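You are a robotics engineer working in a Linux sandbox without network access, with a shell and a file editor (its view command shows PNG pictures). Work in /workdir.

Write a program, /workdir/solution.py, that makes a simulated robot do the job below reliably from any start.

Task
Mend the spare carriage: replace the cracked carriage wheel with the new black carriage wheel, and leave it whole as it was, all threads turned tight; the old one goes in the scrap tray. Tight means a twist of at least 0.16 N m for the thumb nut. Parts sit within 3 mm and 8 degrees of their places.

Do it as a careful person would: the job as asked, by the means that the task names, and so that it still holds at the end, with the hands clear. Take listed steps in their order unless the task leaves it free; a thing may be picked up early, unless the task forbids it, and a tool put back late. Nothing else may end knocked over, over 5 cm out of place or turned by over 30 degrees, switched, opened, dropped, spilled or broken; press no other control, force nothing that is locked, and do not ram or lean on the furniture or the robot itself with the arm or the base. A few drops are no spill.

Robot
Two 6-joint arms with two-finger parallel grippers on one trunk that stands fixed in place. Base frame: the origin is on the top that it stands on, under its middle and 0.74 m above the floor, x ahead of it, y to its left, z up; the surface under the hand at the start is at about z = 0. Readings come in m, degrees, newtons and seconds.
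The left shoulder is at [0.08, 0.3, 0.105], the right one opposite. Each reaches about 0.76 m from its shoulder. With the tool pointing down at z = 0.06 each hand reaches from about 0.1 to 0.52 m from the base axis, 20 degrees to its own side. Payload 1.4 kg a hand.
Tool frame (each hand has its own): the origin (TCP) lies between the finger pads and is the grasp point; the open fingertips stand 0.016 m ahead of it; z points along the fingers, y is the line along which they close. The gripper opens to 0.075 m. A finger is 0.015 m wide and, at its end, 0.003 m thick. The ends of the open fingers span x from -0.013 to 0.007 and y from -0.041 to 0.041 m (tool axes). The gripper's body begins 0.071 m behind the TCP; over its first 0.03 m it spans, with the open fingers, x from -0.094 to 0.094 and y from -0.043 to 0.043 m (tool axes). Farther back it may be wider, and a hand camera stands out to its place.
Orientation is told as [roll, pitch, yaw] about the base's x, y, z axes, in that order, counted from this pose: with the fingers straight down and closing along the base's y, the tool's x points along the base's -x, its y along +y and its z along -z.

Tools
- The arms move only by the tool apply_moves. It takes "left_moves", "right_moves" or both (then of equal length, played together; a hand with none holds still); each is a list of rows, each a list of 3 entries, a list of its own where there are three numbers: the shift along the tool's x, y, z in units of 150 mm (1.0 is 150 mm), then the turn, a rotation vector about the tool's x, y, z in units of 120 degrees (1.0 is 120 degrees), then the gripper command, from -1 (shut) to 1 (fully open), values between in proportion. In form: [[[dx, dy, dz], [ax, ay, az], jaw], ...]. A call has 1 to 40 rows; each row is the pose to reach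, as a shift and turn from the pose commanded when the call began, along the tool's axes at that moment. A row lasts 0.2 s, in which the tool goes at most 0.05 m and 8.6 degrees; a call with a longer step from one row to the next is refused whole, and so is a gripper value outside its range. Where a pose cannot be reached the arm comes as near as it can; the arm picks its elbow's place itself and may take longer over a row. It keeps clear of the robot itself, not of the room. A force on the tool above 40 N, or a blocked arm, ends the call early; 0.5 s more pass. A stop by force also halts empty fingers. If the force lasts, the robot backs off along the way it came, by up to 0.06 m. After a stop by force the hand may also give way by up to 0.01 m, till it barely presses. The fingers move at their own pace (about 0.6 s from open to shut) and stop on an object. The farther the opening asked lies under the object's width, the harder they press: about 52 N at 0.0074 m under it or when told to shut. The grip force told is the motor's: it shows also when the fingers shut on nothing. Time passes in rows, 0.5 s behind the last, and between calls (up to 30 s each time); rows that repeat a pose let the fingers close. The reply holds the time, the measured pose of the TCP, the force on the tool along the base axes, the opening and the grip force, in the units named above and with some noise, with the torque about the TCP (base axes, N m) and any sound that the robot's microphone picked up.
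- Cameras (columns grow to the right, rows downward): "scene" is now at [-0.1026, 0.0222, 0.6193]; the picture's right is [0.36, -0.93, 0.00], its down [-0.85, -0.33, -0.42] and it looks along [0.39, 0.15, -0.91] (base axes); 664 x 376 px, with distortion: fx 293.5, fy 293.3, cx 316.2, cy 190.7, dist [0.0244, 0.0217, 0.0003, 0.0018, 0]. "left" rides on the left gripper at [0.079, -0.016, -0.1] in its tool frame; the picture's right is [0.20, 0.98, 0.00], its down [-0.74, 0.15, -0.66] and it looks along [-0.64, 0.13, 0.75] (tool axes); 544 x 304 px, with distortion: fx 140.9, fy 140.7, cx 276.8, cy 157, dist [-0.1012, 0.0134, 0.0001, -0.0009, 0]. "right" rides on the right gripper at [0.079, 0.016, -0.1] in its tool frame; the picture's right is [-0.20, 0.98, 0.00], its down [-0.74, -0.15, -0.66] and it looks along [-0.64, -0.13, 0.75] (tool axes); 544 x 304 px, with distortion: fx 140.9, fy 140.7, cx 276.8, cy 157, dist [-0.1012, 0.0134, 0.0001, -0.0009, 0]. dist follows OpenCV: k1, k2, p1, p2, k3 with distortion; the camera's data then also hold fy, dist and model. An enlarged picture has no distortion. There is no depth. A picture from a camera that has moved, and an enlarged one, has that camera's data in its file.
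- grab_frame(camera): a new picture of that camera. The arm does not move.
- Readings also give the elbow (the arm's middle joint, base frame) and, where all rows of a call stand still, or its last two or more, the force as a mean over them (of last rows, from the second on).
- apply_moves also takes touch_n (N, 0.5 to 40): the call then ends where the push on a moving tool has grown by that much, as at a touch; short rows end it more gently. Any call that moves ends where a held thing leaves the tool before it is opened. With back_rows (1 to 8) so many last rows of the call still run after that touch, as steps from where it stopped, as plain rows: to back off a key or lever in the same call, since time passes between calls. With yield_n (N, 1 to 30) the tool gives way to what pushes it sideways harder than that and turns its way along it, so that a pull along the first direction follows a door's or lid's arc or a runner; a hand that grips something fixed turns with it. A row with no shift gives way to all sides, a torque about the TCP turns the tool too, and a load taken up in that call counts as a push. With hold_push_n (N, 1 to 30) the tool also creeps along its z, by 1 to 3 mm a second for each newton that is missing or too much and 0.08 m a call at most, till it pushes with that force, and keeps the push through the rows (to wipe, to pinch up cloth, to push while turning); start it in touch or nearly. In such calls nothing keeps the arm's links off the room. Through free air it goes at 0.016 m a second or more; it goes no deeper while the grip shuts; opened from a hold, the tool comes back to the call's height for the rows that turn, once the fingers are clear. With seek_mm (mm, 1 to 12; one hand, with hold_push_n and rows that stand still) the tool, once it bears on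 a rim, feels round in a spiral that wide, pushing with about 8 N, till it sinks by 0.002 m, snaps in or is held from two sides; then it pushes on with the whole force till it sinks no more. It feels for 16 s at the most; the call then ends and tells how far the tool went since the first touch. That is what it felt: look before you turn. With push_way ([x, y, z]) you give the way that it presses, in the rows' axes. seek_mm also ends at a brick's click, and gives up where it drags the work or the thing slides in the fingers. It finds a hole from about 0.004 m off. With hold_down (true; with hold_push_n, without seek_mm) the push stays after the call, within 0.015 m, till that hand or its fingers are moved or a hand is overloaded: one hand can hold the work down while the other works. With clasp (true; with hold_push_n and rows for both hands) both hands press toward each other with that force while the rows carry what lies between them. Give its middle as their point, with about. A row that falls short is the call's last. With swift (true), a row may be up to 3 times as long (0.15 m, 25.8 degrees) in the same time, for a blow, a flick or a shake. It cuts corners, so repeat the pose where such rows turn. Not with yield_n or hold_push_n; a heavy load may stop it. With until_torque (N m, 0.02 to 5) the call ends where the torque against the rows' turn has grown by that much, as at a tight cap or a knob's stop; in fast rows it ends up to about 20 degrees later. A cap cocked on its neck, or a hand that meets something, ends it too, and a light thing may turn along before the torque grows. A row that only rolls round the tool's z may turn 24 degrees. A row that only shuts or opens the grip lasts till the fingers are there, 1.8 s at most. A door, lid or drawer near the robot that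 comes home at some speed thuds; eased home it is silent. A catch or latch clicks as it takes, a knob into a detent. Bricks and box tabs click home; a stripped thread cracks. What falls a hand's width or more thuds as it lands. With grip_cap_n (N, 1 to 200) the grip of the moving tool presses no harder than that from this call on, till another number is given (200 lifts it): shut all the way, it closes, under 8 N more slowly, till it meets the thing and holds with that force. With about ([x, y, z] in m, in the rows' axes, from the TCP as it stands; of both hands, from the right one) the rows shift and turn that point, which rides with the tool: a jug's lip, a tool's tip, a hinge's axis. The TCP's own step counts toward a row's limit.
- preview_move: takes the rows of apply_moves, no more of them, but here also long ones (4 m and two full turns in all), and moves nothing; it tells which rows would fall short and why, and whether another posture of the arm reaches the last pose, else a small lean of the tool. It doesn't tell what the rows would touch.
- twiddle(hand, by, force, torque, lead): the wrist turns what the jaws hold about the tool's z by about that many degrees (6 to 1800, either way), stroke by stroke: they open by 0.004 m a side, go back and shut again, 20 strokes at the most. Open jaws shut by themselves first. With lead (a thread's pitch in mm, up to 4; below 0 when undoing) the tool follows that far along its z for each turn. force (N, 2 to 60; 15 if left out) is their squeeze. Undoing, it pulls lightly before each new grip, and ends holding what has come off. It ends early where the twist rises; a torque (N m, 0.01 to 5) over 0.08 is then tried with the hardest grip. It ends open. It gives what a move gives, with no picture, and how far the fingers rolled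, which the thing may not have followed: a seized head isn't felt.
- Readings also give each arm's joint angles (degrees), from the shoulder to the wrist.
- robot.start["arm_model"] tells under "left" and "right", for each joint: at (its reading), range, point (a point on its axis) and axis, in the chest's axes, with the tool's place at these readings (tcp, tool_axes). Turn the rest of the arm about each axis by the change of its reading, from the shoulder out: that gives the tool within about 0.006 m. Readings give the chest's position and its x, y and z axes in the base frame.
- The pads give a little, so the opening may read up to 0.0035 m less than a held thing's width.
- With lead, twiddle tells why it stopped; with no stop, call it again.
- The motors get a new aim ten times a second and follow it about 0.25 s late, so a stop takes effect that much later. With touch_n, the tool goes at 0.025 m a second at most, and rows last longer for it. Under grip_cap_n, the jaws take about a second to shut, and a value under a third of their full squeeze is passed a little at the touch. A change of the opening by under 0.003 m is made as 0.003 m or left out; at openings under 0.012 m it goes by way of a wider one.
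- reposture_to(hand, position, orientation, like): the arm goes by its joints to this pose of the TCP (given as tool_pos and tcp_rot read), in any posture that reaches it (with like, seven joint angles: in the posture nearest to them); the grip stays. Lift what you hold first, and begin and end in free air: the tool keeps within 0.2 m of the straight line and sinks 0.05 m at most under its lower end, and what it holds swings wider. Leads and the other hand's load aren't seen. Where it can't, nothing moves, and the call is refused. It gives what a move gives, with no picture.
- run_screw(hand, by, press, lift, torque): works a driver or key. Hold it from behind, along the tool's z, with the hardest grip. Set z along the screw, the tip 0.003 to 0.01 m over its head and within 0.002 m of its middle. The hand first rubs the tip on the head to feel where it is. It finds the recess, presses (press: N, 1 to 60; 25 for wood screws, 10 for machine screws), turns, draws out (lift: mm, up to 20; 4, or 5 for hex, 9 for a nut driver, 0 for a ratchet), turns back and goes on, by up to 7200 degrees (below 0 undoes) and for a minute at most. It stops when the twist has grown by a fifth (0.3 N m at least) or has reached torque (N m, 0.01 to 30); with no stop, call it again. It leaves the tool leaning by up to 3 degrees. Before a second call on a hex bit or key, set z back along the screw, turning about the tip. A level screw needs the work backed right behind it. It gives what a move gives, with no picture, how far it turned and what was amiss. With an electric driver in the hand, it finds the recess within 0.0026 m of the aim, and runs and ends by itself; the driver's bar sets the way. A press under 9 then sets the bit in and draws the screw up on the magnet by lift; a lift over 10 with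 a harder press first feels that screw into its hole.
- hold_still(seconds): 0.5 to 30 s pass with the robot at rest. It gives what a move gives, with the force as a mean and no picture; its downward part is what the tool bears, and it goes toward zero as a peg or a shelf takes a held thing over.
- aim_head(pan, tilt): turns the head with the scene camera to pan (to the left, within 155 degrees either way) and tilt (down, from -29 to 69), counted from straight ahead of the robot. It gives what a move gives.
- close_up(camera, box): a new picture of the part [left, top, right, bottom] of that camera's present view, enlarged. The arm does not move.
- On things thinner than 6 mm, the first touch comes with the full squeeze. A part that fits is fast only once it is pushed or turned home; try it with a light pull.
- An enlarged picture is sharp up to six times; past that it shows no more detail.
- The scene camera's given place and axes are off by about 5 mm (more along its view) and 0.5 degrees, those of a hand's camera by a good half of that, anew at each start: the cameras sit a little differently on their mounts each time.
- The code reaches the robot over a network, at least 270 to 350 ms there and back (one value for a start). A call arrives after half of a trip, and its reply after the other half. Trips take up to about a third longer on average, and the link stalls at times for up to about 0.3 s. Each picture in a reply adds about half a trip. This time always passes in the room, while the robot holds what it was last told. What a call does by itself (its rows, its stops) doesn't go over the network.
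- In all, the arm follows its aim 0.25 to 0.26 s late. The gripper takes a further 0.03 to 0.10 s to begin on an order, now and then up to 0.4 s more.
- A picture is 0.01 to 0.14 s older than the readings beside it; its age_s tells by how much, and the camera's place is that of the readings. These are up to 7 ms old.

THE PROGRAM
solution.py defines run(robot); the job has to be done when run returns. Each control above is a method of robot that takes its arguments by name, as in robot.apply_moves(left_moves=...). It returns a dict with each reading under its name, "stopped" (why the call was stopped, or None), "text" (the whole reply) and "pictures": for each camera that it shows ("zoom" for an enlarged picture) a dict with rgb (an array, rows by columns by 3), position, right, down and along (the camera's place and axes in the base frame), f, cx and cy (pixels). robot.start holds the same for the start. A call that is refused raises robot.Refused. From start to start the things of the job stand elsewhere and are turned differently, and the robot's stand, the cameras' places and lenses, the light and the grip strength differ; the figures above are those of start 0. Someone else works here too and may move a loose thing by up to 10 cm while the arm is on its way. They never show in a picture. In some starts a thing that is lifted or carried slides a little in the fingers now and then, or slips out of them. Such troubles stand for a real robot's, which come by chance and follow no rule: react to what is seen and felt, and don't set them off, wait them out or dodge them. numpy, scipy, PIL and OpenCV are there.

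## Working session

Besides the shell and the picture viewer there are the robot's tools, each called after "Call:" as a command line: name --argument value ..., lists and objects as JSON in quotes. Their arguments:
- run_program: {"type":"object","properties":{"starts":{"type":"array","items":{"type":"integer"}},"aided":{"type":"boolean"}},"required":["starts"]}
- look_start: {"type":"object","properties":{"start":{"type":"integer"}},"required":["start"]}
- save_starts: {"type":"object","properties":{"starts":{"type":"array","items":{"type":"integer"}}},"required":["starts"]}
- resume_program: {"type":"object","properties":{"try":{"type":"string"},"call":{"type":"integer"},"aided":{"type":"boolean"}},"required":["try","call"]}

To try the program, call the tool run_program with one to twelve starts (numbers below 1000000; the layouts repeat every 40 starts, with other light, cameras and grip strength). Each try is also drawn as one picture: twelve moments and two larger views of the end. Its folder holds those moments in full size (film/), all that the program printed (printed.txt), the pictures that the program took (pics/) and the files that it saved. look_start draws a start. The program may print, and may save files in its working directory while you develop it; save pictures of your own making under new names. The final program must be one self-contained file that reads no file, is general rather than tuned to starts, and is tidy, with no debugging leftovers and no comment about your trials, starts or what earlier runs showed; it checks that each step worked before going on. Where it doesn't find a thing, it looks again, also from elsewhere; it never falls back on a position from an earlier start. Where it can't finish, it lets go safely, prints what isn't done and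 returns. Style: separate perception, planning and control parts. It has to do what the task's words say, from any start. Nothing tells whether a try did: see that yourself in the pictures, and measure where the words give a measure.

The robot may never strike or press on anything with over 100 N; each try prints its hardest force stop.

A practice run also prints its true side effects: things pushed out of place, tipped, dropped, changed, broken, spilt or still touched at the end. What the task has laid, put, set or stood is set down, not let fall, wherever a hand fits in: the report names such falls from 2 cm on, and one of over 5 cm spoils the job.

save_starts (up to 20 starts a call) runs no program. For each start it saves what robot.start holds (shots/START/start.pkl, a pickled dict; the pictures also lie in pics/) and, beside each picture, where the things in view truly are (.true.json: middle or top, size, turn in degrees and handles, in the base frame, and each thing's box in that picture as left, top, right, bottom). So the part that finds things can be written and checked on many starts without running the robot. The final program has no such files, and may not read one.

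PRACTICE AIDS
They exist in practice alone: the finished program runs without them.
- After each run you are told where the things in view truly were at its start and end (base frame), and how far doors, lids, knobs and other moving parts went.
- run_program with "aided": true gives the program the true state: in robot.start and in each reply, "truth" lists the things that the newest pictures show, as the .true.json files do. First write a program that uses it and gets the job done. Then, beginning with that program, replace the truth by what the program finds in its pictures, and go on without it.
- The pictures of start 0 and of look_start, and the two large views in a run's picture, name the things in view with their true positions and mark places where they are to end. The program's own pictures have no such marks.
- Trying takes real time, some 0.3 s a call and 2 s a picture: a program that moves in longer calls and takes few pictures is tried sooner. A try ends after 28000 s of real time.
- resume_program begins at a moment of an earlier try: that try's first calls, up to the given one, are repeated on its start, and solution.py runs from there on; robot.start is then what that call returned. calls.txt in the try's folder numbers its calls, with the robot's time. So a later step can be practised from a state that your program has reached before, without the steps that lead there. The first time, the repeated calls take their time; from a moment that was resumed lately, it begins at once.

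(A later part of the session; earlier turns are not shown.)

```bash
cd /workdir; ls; wc -l src/*.py dev/*.py | tail -60; ls runs | tail -30; cat dev/build.sh; cat dev/drops.py
```

```text
dev
log.txt
pics
runs
sends.txt
shots
solution.py
src
start0
   129 src/a_geometry.py
   294 src/b_models.py
   212 src/c_fit.py
   229 src/d_scene.py
   148 src/dd_eye.py
    97 src/e_kin.py
   242 src/f_plan.py
   244 src/g_arm.py
   342 src/h_worker.py
   272 src/i_job.py
    26 dev/base.py
    60 dev/calib.py
    35 dev/calib2.py
    38 dev/common.py
    10 dev/dbg.py
    38 dev/drops.py
    28 dev/inject.py
    36 dev/kin.py
    20 dev/lagfit.py
    24 dev/lib.py
    13 dev/mont.py
    26 dev/ortho.py
     6 dev/picof.py
    15 dev/plot.py
     9 dev/slides.py
  1982 dev/solution_016.py
     5 dev/sub.py
    24 dev/t1.py
     7 dev/t10.py
    31 dev/t2.py
    11 dev/t20.py
    27 dev/t21.py
    14 dev/t22.py
    19 dev/t23.py
    12 dev/t24.py
    12 dev/t25.py
    14 dev/t26.py
    18 dev/t27.py
    31 dev/t28.py
    18 dev/t29.py
    26 dev/t3.py
    24 dev/t30.py
    22 dev/t4.py
    12 dev/t5.py
    33 dev/t6.py
    14 dev/t7.py
    16 dev/t8.py
    30 dev/t9.py
   102 dev/trace.py
    28 dev/x1.py
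    44 dev/x2.py
    16 dev/x3.py
    51 dev/x4.py
    25 dev/x5.py
  5261 total
015_start84
015_start87
016_start102
016_start110
016_start124
016_start43
017_start1
017_start11
017_start12
017_start14
018_start41
018_start53
018_start59
018_start63
018_start64
018_start67
018_start71
018_start82
019_start111
019_start150
019_start46
019_start54
019_start68
019_start72
019_start77
019_start99
020_start25
020_start28
020_start3
020_start32
#!/bin/bash
# usage: build.sh [extra files]
cd /workdir; cat src/*.py "$@" > solution.py; python3 -m py_compile solution.py && rm -rf __pycache__

# test only: let go of parts on purpose over the carriage, and fetch them again
def _drop_test(self):
    b=self.bench; rng=np.random.default_rng(int(abs(self.robot.start['left_tool_pos'][0])*1e5)+_SEED); out=[]
    if not self.persist(self.survey): return ['survey']
    def near_foot():
        part=b.new_wheel; self.search(part)
        if part.place!='hand':
            w,t,pl=self.next_move(part,'carriage'); log('!! PLAN wheel',w.arm.side,_name(t),pl)
            if pl=='carriage': return
            self.engage(w).take(part,t); w.set_down(t.end,pl)
        self.bring(part,'table')
    out.append('wheel%d'%self.persist(near_foot))
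    def drop(part):
        self.bring(part,'table')
        w,t,pl=self.next_move(part,'table'); self.engage(w).take(part,t)
        r=0.07 if part.kind.round else 0.12
        xy=rng.uniform(-1,1,2)*r; p=moved(b.carriage,(*xy,OVER_POSTS))
        w.travel(upright(p,heading(t.start) if not part.kind.round else w.planner().outward(shift(*p))+rng.uniform(-50,50))@inverse(w.hold))
        log('!! INJECT drop of',part.kind.name,'at',xy*1e3)
        w.arm.move([],w.arm.opening+0.006); w.arm.move([],0.0); w.recover()
    def cycle(part,n):
        if not self.persist(self.remove,part): out.append(part.kind.name+' remove failed'); return False
        for k in range(n):
            t0=_S['t']
            if not self.persist(drop,part): out.append(part.kind.name+' take failed'); return False
            ok=self.persist(self.remove,part); out.append('%s:%d(%.0fs)'%(part.kind.name[-5:],ok,_S['t']-t0)); log('!! RESULT',out[-1])
            if not ok: return False
        return True
    for nut in b.nuts: cycle(nut,_N[0])
    cycle(b.top_plate,_N[1])
    if b.top_plate.place!='carriage':
        for nut in b.nuts:
            if nut.place!='table': out.append('late%d'%self.persist(self.remove,nut))
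        cycle(b.spacer,_N[2]); cycle(b.cracked_wheel,_N[3])
    return out
Job.run=_drop_test
_SEED=1; _N=(2,2,2,2)
```

```bash
cd /workdir; cat src/i_job.py
```

```text
# ======================================================================
# The job
# ======================================================================

class Job:
    """Takes the carriage apart, swaps the wheel and builds it up again."""

    MOST_TROUBLES, MOST_ALIKE = 10, 4
    PANS, TILTS = (0, 30, -30), (58, 68, 44)
    YAWS_AND_SLANTS = ((0, 10), (60, 10), (-60, 20), (0, -10), (60, 20), (-60, 10), (0, 20))

    def __init__(self, robot):
        self.robot, self.bench = robot, Bench()
        left, right = Arm(robot, "left"), Arm(robot, "right")
        self.workers = [Worker(self.bench, left, right), Worker(self.bench, right, left)]
        self.overviews, self.reserved, self.ways_to_look = [], [], itertools.cycle(self.YAWS_AND_SLANTS)

    def nearest_first(self, pose):
        return sorted(self.workers, key=lambda worker: np.linalg.norm(pose[:2, 3] - worker.arm.chain.foot))

    def engage(self, worker):
        for other in self.workers:
            if other is not worker:
                other.rest()
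        worker.arm.calibrate()
        return worker

    # ---- looking round

    def overview(self, pan, tilt):
        self.robot.aim_head(pan=pan, tilt=tilt)
        picture = Picture(self.robot.grab_frame(camera="scene")["pictures"]["scene"])
        body = [entry for worker in self.workers for entry in worker.arm.chain.body(worker.arm.joints)]
        self.overviews = self.overviews[-5:] + [Overview(picture, picture.pose, body)]
        return self.overviews[-1]

    def viewpoints(self):
        """Overviews with the arms raised, then with the head lower and higher, then with each arm swung aside."""
        for tilt, pan in itertools.product(self.TILTS, self.PANS):
            for worker in self.workers:
                worker.rest()
            yield self.overview(pan, tilt)
        for worker in self.workers:
            side = np.sign(worker.arm.chain.foot[1])
            self.engage(worker).travel(worker.arm.tool_at(worker.arm.chain.aloft(-70.0 * side)))
            yield self.overview(45 * side, self.TILTS[0])
            worker.rest()

    def spot_things(self, view, parts):
        """Look for the carriage and for lost parts in the newest overview; True once all are found."""
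        bench = self.bench
        if bench.carriage is None:
            found = view.find(self.robot, CARRIAGE_KIND, [])
            if found is None:
                return False
            bench.set_carriage(found[1], palest_post(found[0]))
        for part in parts:
            if part.place == "lost":
                found = view.find(self.robot, part.kind, bench.things(), part.pose)
                if found is not None:
                    part.place, part.pose = "table", found[1]
        return all(part.place != "lost" for part in parts)

    def map_room(self):
        self.bench.room = Room(self.overviews, self.bench.things())

    def survey(self):
        """Find the carriage, the tray and the new wheel, map the room round them, and keep a place for the top plate."""
        bench = self.bench
        wanted = [bench.tray, bench.new_wheel]
        for pan in self.PANS:
            self.spot_things(self.overview(pan, self.TILTS[0]), wanted)
        self.map_room()
        for worker in self.workers:
            worker.arm.calibrate()
        for count, view in enumerate(self.viewpoints(), 1):
            if self.spot_things(view, wanted) and count >= len(self.PANS):
                break
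        else:
            raise Trouble("the carriage, the scrap tray or the new wheel is not found")
        self.map_room()
        self.workers = self.nearest_first(bench.carriage)
        transfer = self.plan_transfer(bench.top_plate, "table", self.workers[0], self.workers[0])
        self.reserved = [] if transfer is None else placed(TOP_PLATE, transfer.end)

    def leads(self, part):
        """Spots where a lost part may lie, each with how far from it, the likeliest first."""
        bench, last, hints = self.bench, part.pose[:3, 3], []
        yield last, 0.06
        for count, view in enumerate(self.viewpoints(), 1):
            found = view.find(self.robot, part.kind, bench.things(), part.pose)
            if found is not None:
                yield found[1][:3, 3], 0.03
            for spot in view.spots(part.kind, bench.things(), 2):
                hints += [spot] * all(np.linalg.norm(spot - hint) > 0.03 for hint in hints)
            if count == len(self.PANS):
                wide = [(bench.carriage[:3, 3], 0.1), (bench.tray.pose[:3, 3], 0.06), (last, 0.1)]
                yield from sorted(wide + [(hint, 0.035) for hint in hints], key=lambda lead: np.linalg.norm(lead[0] - last))

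    def search(self, part):
        """Find a lost thing again: the tray from afar, a part from close by, as it may lie anyhow."""
        if part.place != "lost":
            return
        part.kind = part.kind.flat
        if part is self.bench.tray:
            if any(self.spot_things(view, [part]) for view in self.viewpoints()):
                return
        else:
            for spot, reach in self.leads(part):
                way = next(self.ways_to_look)
                for worker in self.nearest_first(shift(*spot)):
                    vantage = worker.planner(part).vantage(spot, *way)
                    if vantage is not None:
                        self.engage(worker).look_for(part, spot, reach, vantage)
                        break
                if part.place != "lost":
                    return
        raise Trouble(f"the {part.kind.name} is not found")

    # ---- choosing an arm and a way

    def plan_transfer(self, part, place, worker, taker):
        bench, planner = self.bench, worker.planner(part)
        if place == "carriage":
            ends = planner.ways_to_hold(bench.carriage @ part.seat)
            costs = np.zeros(len(ends))
        elif place == "tray":
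            ends, costs = planner.places_in_tray()
        else:
            ends, costs = planner.places_on_table(taker.arm, bench.shunned + (self.reserved if part.kind.round else []))
        if not ends:
            return None
        if worker.part is part:
            return planner.delivery(inverse(worker.hold), ends, costs, place == "carriage")
        return planner.transfer(planner.ways_to_hold(bench.pose_of(part)), ends, costs, place == "carriage")

    def next_move(self, part, goal):
        """The worker, the transfer and the place for a part's next move toward a goal.

        It goes to the table first if it lies astray, is to be gripped afresh, or has to pass to the other arm.
        One that stands on its edge with no room at its rim is taken by its faces.
        """
        taker = self.nearest_first(self.bench.tray.pose if goal == "tray" else self.bench.carriage)[0]
        for place in ["table"] if part.place in ("astray", "hand") else [goal, "table"]:
            plans = []
            for worker in [worker for worker in self.workers if worker.part is part] or self.workers:
                transfer = self.plan_transfer(part, place, worker, taker)
                if transfer is not None:
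                    plans.append((transfer.cost + 3.0 * len(plans), worker, transfer, place))
                    if transfer.cost < 3.0:
                        break
            if plans:
                return min(plans, key=lambda plan: plan[0])[1:]
        if part.place == "astray":
            if part.kind.round and 40.0 < tilt(part.pose) < 140.0:
                part.regard_on_edge()
                return self.next_move(part, goal)
            part.place = "lost"
        raise Trouble(f"no arm can bring the {part.kind.name} to the {goal}")

    def turner(self, nut):
        """A worker that can turn a nut, and its strokes."""
        for worker in self.workers:
            strokes = worker.planner(nut).strokes()
            if strokes is not None:
                return self.engage(worker), strokes
        raise Trouble("no arm can turn the thumb nut")

    # ---- steps; each can be taken up again from wherever it broke off

    def bring(self, part, goal):
        """Move a part to its seat on the carriage, into the tray, or to a free place on the table."""
        for _ in range(5):
            self.search(self.bench.tray)
            self.search(part)
            if part.place == goal:
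                return
            worker, transfer, place = self.next_move(part, goal)
            if worker.part is not part:
                self.engage(worker).take(part, transfer)
            if place == "carriage":
                worker.fit_on(transfer.end)
            else:
                worker.set_down(transfer.end, place)
        raise Trouble(f"the {part.kind.name} does not get to the {goal}")

    def remove(self, part):
        self.search(part)
        if part.kind is NUT_KIND and part.place == "carriage":
            worker, strokes = self.turner(part)
            worker.unscrew(part, strokes)
        self.bring(part, "table")

    def scrap(self, part):
        self.bring(part, "tray")

    def install(self, part):
        self.bring(part, "carriage")
        if part.kind is NUT_KIND:
            worker, strokes = self.turner(part)
            worker.screw_down(part, strokes)

    def withdraw(self):
        """Put down whatever is still held, and take the hands clear."""
        for worker in self.workers:
            worker.recover()
            if worker.part is not None:
                self.bring(worker.part, "table")
            worker.rest()

    def steps(self):
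        bench = self.bench
        stack = [bench.spacer, bench.top_plate]
        return ([(self.remove, part) for part in bench.nuts + stack[::-1]] + [(self.scrap, bench.cracked_wheel)]
                + [(self.install, part) for part in [bench.new_wheel] + stack + bench.nuts])

    def carry_out(self, step, part):
        """Do a step; False if the job cannot go on.

        It goes on without the cracked wheel, and without a nut that may lie under the top plate until that is off.
        """
        nuts = self.bench.nuts
        if not self.persist(step, part):
            return part.place == "lost" and (step == self.scrap or (step == self.remove and part in nuts))
        return part is not self.bench.top_plate or step != self.remove or all(self.persist(step, nut) for nut in nuts)

    def persist(self, step, *parts):
        """Do a step; after trouble, get the hands clear and take it up again. False if it cannot be done."""
        troubles = collections.Counter()
        while sum(troubles.values()) < self.MOST_TROUBLES and self.MOST_ALIKE not in troubles.values():
            try:
                for worker in self.workers if troubles else ():
                    worker.recover()
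                step(*parts)
                return True
            except (Trouble, self.robot.Refused) as trouble:
                troubles[str(trouble)] += 1
                self.note(trouble)
        return False

    def note(self, trouble):
        print("Trouble:", trouble)

    def is_nut_trapped(self):
        """Whether a nut was lost where it may lie under the top plate, so that this has to come off once more."""
        bench = self.bench
        return bench.top_plate.place == "carriage" and any(
            nut.place == "lost" and bench.over_nest([nut.pose[:3, 3]], 0.05) for nut in bench.nuts)

    def shortcomings(self):
        """What is not as it should be in the end."""
        bench = self.bench
        goals = [(bench.cracked_wheel, "tray")] + [(part, "carriage") for step, part in self.steps() if step == self.install]
        return ([f"bring the {part.kind.name} to the {goal}" for part, goal in goals if part.place != goal]
                + ["turn a thumb nut tight" for nut in bench.nuts if not nut.tight])

    def run(self):
        """Do the job; gives what is left undone."""
        undone = ["mend the carriage"]
        if self.persist(self.survey):
            for _ in range(2):
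                if all(self.carry_out(step, part) for step, part in self.steps()) or not self.is_nut_trapped():
                    break
            undone = self.shortcomings()
        return undone + ([] if self.persist(self.withdraw) else ["take the hands clear"])


def run(robot):
    undone = Job(robot).run()
    print("Not done: " + "; ".join(undone) if undone else "The carriage is mended.")
```

```bash
cd /workdir; cat src/h_worker.py
```

```text
# ======================================================================
# Control: handling the parts
# ======================================================================

class Worker:
    """What one arm can do at the bench. 'part' is what it holds, 'hold' that part's pose in the tool's frame."""

    SNUG_TWIST, TIGHT_TWIST = 0.2, 0.33
    CAREFUL, BRISK = 7.5, 16.0
    NUDGES = [(0.0, 0.0)] * 5 + [(radius * np.cos(angle), radius * np.sin(angle)) for radius in (1.2 * MM, 2.4 * MM)
                                 for angle in np.radians([0, 180, 60, 240, 120, 300])]

    def __init__(self, bench, arm, other):
        self.bench, self.arm, self.other, self.eye = bench, arm, other, Eye(bench, arm)
        self.part, self.hold = None, None

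    def planner(self, part=None):
        return Planner(self.bench, self.arm, self.other, part)

    @property
    def load(self):
        return placed(self.part.kind.model, self.arm.tool @ self.hold) if self.part else []

    # ---- moving about

    def rise(self, height, pace=5 * MM):
        self.arm.glide(raised(self.arm.tool, height), pace)

    def get_clear(self):
        """Go straight up until the fingers and what they hold are free of the posts and the table."""
        tool = self.arm.tool
        points = moved(tool, finger_points(self.arm.opening)[:6])
        if self.part is not None:
            points = np.vstack([points, moved(tool @ self.hold, self.part.kind.hull)])
        missing = (OVER_POSTS if self.bench.over_nest(points) else TRAY_RIM + 10 * MM) - points[:, 2].min()
        if missing > 8 * MM:
            self.rise(missing, 5 * MM if self.part is None else 3 * MM)

    def travel(self, tool, opening=None):
        arm = self.arm
        self.get_clear()
        load = moved(self.hold, self.part.kind.hull[::3]) if self.part else ()
        postures = self.planner(self.part).route(tool, arm.opening if opening is None else opening, load)
        arm.move(arm.lead(postures), opening)

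    def rest(self):
        if np.abs(self.arm.joints - self.arm.rest).max() > 5.0:
            self.travel(self.arm.tool_at(self.arm.rest), None if self.part else Arm.FULL_OPENING)

    def recover(self):
        """Note if the held part is gone, open an empty hand, and get clear."""
        arm, part = self.arm, self.part
        if part is not None:
            arm.send([], Arm.SHUT)
            if self.has_lost(part):
                self.part, part.place, part.pose = None, "lost", arm.tool @ self.hold
        if self.part is None and arm.jaw == -1.0:
            arm.move([], max(arm.opening + 0.015, 0.04))
        self.get_clear()

    # ---- looking

    def missing(self, part, what):
        """Note a part as lost; gives the trouble to raise."""
        part.pose, part.place = self.bench.pose_of(part), "lost"
        return Trouble(f"the {part.kind.name} {what}")

    def look_at(self, part, near):
        """Measure where a part stands relative to the hand."""
        if part.place == "carriage":
            self.eye.carriage(unsure=part if part.kind is NUT_KIND else None)
        elif not (self.eye.follow(part) if part.place == "astray" else self.eye.locate(part, self.load, near)):
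            raise self.missing(part, "is not where it was")

    def lift_of(self, part):
        lift = self.eye.lift_of(part)
        if lift is None:
            raise self.missing(part, "is not seen on its post")
        return lift

    def look_for(self, part, spot, reach, vantage):
        """Look for a lost part on its post and round a spot."""
        self.travel(vantage, Arm.FULL_OPENING)
        if not (self.bench.over_nest([spot], 0.02) and self.eye.sees_on_post(part)):
            pose = self.eye.seek(part.kind, spot, reach)
            if pose is not None:
                self.bench.note_found(part, pose)

    # ---- taking and putting

    def close_in(self, part, grip, like):
        """Bring the open fingers round a part; a round one is thought of as turned like a pose."""
        def goal(height=0.0):
            return raised(self.bench.pose_of(part, like) @ grip, height)

        arm, on_post = self.arm, part.place == "carriage"
        height = rise_for(self.bench.pose_of(part), on_post)
        if on_post and not self.eye.knows_carriage:
            self.travel(goal(height + 0.03), part.kind.opening)
            self.look_at(part, False)
        self.travel(goal(height), part.kind.opening)
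        self.look_at(part, False)
        arm.glide(goal(0.6 * height))
        for _ in range(5):
            self.look_at(part, True)
            arm.settle(goal())
            if gap(arm.tool, goal())[0] < 2 * MM:
                return
        if gap(arm.tool, goal())[0] > 4 * MM:
            self.bench.balked.append(goal())
            raise self.missing(part, "does not come between the fingers")

    def has_lost(self, part):
        """Whether the shut fingers are too near each other to hold a part; they may have shut on a post."""
        return self.arm.opening < part.kind.width - 5 * MM

    def grips(self, kind):
        return -4.5 * MM < self.arm.opening - kind.width < 2 * MM

    def check_hold(self):
        """Measure how the part lies in the fingers."""
        if self.has_lost(self.part):
            raise Trouble(f"the {self.part.kind.name} has left the fingers")
        self.hold = self.eye.hold_on(self.part.kind, self.hold)

    def pull_free(self, part):
        """Pull lightly on a gripped part on its post; False if the carriage comes along with it."""
        arm = self.arm
        start, read, level = arm.tool, arm.read[2, 3], self.eye.height_over_carriage(part)
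        for height in np.arange(5.0, 18.0, 3.0) * MM:
            arm.glide(raised(start, height), 1.5 * MM)
            risen = arm.read[2, 3] - read
            if risen > 2.5 * MM:
                if self.eye.height_over_carriage(part) - level > max(1.8 * MM, 0.5 * risen):
                    return True
                if risen > 3.5 * MM:
                    break
        arm.glide(raised(start, -2 * MM), 1.5 * MM)
        return False

    def lift_off(self, part, like):
        """Lift a gripped part clear; False if it is still fast on its post."""
        arm, on_post, pose = self.arm, part.place == "carriage", self.bench.pose_of(part, like)
        hold = self.eye.hold_on(part.kind, inverse(arm.tool) @ pose)
        if on_post and not self.pull_free(part):
            return False
        self.part, self.hold, part.place = part, hold, "hand"
        arm.glide(raised(pose, rise_for(pose, on_post)) @ inverse(hold), 3 * MM if on_post else 5 * MM)
        return True

    def take(self, part, transfer):
        """Grip a part and lift it clear."""
        self.close_in(part, transfer.grip, transfer.start)
        self.arm.move([], Arm.SHUT)
        if not self.grips(part.kind):
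            raise self.missing(part, "is not gripped")
        if not self.lift_off(part, transfer.start):
            raise Trouble(f"the {part.kind.name} does not come off its post")

    def release(self, place):
        """Ease the press and open the fingers."""
        part, arm = self.part, self.arm
        arm.glide(arm.tool)
        pose = arm.tool @ self.hold
        arm.move([], part.kind.opening)
        self.part, part.place = None, place
        return pose

    def place_in_tray(self, end):
        """Measure the tray from above it, and choose afresh where the held part goes."""
        self.look_at(self.bench.tray, False)
        planner = self.planner(self.part)
        way = planner.delivery(inverse(self.hold), *planner.places_in_tray([heading(end) - planner.outward(end)]), False)
        if way is None:
            raise Trouble("the tray is out of reach with this grip")
        self.arm.glide(raised(way.end, 0.04) @ inverse(self.hold))
        return way.end

    def set_down(self, end, place):
        """Stand the held part on the table or in the tray; one that is left tipped has to be looked for."""
        part, arm = self.part, self.arm
        self.travel(raised(end, 0.045) @ inverse(self.hold))
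        self.check_hold()
        if place == "tray":
            end = self.place_in_tray(end)
        aim = end @ inverse(self.hold)
        slack = 8 * MM + 12 * MM * np.linalg.norm(aim[:2, 2])
        arm.glide(raised(aim, 0.03))
        arm.settle(raised(aim, 10 * MM), 8)
        for depth in np.array([3.0, 7.0, 12.0]) * MM:
            before = arm.tool[2, 3]
            arm.glide(raised(aim, -depth), 2 * MM)
            above = arm.tool[2, 3] - aim[2, 3]
            if above < 1.5 * MM or (above < slack and before - arm.tool[2, 3] < 1.5 * MM):
                break
        if above > slack:
            self.bench.shunned += placed(part.kind.model, end)
            raise Trouble(f"something is in the way of the {part.kind.name}")
        pose = self.release(place)
        middle = moved(pose, part.kind.height / 2 * UP)
        part.pose = upright((*middle[:2], TRAY_FLOOR if place == "tray" else 0.0), heading(pose))
        self.rise(0.02)
        if tilt(end) > 20.0 or part.kind is not part.kind.flat or not self.eye.locate(part, near=True):
            part.place = "lost"

    def fit_on(self, end):
        """Thread the held part onto its post and slide it down; a nut stops where the thread begins."""
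        part, arm = self.part, self.arm
        end, bias = inverse(self.bench.carriage) @ end, np.zeros(3)
        floor = POST_SHOULDER if part.kind is NUT_KIND else end[2, 3]

        def aim(z, nudge=(0.0, 0.0)):
            pose = upright((*(end[:2, 3] + bias[:2] + nudge), z), heading(end) + bias[2])
            return self.bench.carriage @ pose @ inverse(self.hold)

        def measure():
            self.eye.carriage(self.load)
            self.check_hold()
            return inverse(self.bench.carriage) @ arm.tool @ self.hold

        self.travel(aim(OVER_POSTS + (0.0 if self.eye.knows_carriage else 0.03)))
        measure()
        arm.settle(aim(POST_TOP + 6 * MM))
        level = measure()[2, 3]
        for nudge in self.NUDGES:
            arm.press(aim(min(level, POST_TOP) - 8 * MM, nudge), aim(min(level, POST_TOP) + 3 * MM, nudge))
            pose = measure()
            level = pose[2, 3]
            if floor + 2 * MM < level < POST_SHOULDER - 2.5 * MM:
                arm.glide(aim(floor + 2 * MM), 2.5 * MM)
                arm.press(aim(floor - 4 * MM), aim(floor + 2 * MM), 10)
                pose = measure()
                level = pose[2, 3]
            miss = np.r_[end[:2, 3] + nudge - pose[:2, 3], 0.0 if part.kind.round else wrapped(heading(end) - heading(pose))]
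            if level < floor + 2 * MM and np.linalg.norm(end[:2, 3] - pose[:2, 3]) < 3 * MM:
                break
            bias += 0.4 * miss
        else:
            raise Trouble(f"the {part.kind.name} does not go onto its post")
        self.release("carriage")
        part.lift = floor - end[2, 3]
        self.rise(rise_for(self.bench.pose_of(part), True))
        if abs(self.lift_of(part) - part.lift) > 3 * MM:
            raise self.missing(part, "is not down in its place")

    # ---- turning the thumb nuts

    def arc(self, nut, strokes, start, end, pace, climb=0.0, press=0.0):
        """Commands that take the hand round a nut from one heading to another, up by 'climb' and bearing down by 'press'."""
        shares = np.linspace(0.0, 1.0, int(abs(end - start) / 5.0) + 2)[1:]
        foot = self.bench.pose_of(nut)[:3, 3] - press * UP
        tools = [upright(foot + share * climb * UP, start + share * (end - start)) @ strokes.grip for share in shares]
        return self.arm.lead(self.arm.paced(self.arm.postures_for(tools), pace))

    def turn(self, nut, strokes, start, end, pace, **options):
        """Grip the nut and turn it, following its thread. False if the twist ended that early."""
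        arm = self.arm
        climb = np.clip(nut.lift + PITCH * (end - start) / 360.0, 0.0, NUT_TRAVEL) - nut.lift
        press = (4 * MM if end < start else 1.5 * MM) * (nut.lift > NUT_TRAVEL - 1.2 * PITCH)
        commands = self.arc(nut, strokes, start, end, pace, climb, press)
        whole = arm.send(commands, Arm.SHUT, swift=pace > Arm.ROW_TURN, **options)
        if not self.grips(NUT_KIND):
            raise self.missing(nut, "is not gripped")
        if not (whole or options):
            raise Trouble(arm.stopped or "a pose is out of reach")
        nut.lift += climb if whole else 0.0
        return whole

    def swing_back(self, nut, strokes, end):
        """Open the fingers and take them round the nut to a heading."""
        arm = self.arm
        start = strokes.middle + wrapped(heading(arm.tool @ inverse(strokes.grip)) - strokes.middle)
        commands = self.arc(nut, strokes, start, end, 1.2 * self.BRISK)
        arm.move(commands + commands[-1:], NUT_KIND.opening, swift=True)
        goal = upright(self.bench.pose_of(nut)[:3, 3], end) @ strokes.grip
        if np.linalg.norm((arm.tool - goal)[:3, 3] * (1, 1, 1.3)) > 5 * MM:
            arm.settle(goal, 8)

    def review(self, nut, bias):
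        """Set the count of a nut's turns right by how high the nut is seen; 'bias' is that measure's error."""
        seen = self.lift_of(nut) - bias
        trust = 0.5 if abs(seen - nut.lift) < PITCH else 1.0
        nut.lift = float(np.clip(nut.lift + trust * (seen - nut.lift), 0.0, NUT_TRAVEL))

    def unscrew(self, nut, strokes):
        """Turn a nut off its thread and lift it away; the fingers never let go of it once it may be loose."""
        self.close_in(nut, strokes.grip, spin("z", strokes.low))
        span, bias = strokes.high - strokes.low, self.lift_of(nut) if nut.tight else 0.5 * MM
        for count in range(1, int(14 * 360 / span)):
            to_go = 360 * (NUT_TRAVEL - nut.lift) / PITCH
            last = to_go < 0.6 * span
            if last:
                self.turn(nut, strokes, strokes.low, strokes.high, self.CAREFUL, until_torque=self.SNUG_TWIST)
                if self.lift_off(nut, self.arm.tool @ inverse(strokes.grip)):
                    return
            else:
                end = strokes.low + min(span, to_go - 0.45 * span)
                self.turn(nut, strokes, strokes.low, end, self.CAREFUL if nut.tight else self.BRISK)
            nut.tight = False
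            self.swing_back(nut, strokes, strokes.low)
            if count % 4 == 0 or last or span < to_go < 2 * span:
                self.review(nut, bias)
        raise Trouble("the thumb nut does not come loose")

    def tighten(self, nut, strokes, friction):
        """Turn on in small steps until the twist, less the joints' own friction, is ample."""
        arm, yaw = self.arm, strokes.high
        arm.move([], Arm.SHUT)
        while yaw > strokes.low + 4.0 and self.grips(NUT_KIND):
            step = 4.0 if yaw == strokes.high or arm.twist - friction < 0.5 * self.TIGHT_TWIST else 2.0
            commands = self.arc(nut, strokes, yaw, yaw - step, 2.0)
            arm.move(commands + commands[-1:] * 2)
            yaw -= step
            if arm.twist - friction >= self.TIGHT_TWIST:
                return self.grips(NUT_KIND)
        return False

    def screw_down(self, nut, strokes):
        """Turn a nut down its thread and tight; one that binds high up is backed off first."""
        self.close_in(nut, strokes.grip, spin("z", strokes.high))
        span, frictions, binds = strokes.high - strokes.low, [], 0
        for count in range(1, int(16 * 360 / span)):
            brisk = count > 1 and not binds and nut.lift > 2 * PITCH
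            free = self.turn(nut, strokes, strokes.high, strokes.low, self.BRISK if brisk else self.CAREFUL,
                             until_torque=self.SNUG_TWIST)
            frictions, binds = frictions + [self.arm.twist] * free, 0 if free else binds + 1
            if binds > 2 and nut.lift > 2 * PITCH:
                self.swing_back(nut, strokes, strokes.low)
                self.turn(nut, strokes, strokes.low, strokes.high, self.CAREFUL)
            self.swing_back(nut, strokes, strokes.high)
            if count % 3 == 0 or binds:
                self.review(nut, 0.4 * MM)
            if binds and nut.lift <= 2 * PITCH:
                nut.tight = self.tighten(nut, strokes, max(np.median(frictions or [0.1]), 0.0))
                if nut.tight:
                    self.arm.move([], NUT_KIND.opening)
                    nut.lift, self.arm.in_step = 0.0, False
                    return
                self.swing_back(nut, strokes, strokes.high)
        raise Trouble("the thumb nut does not get tight")
```

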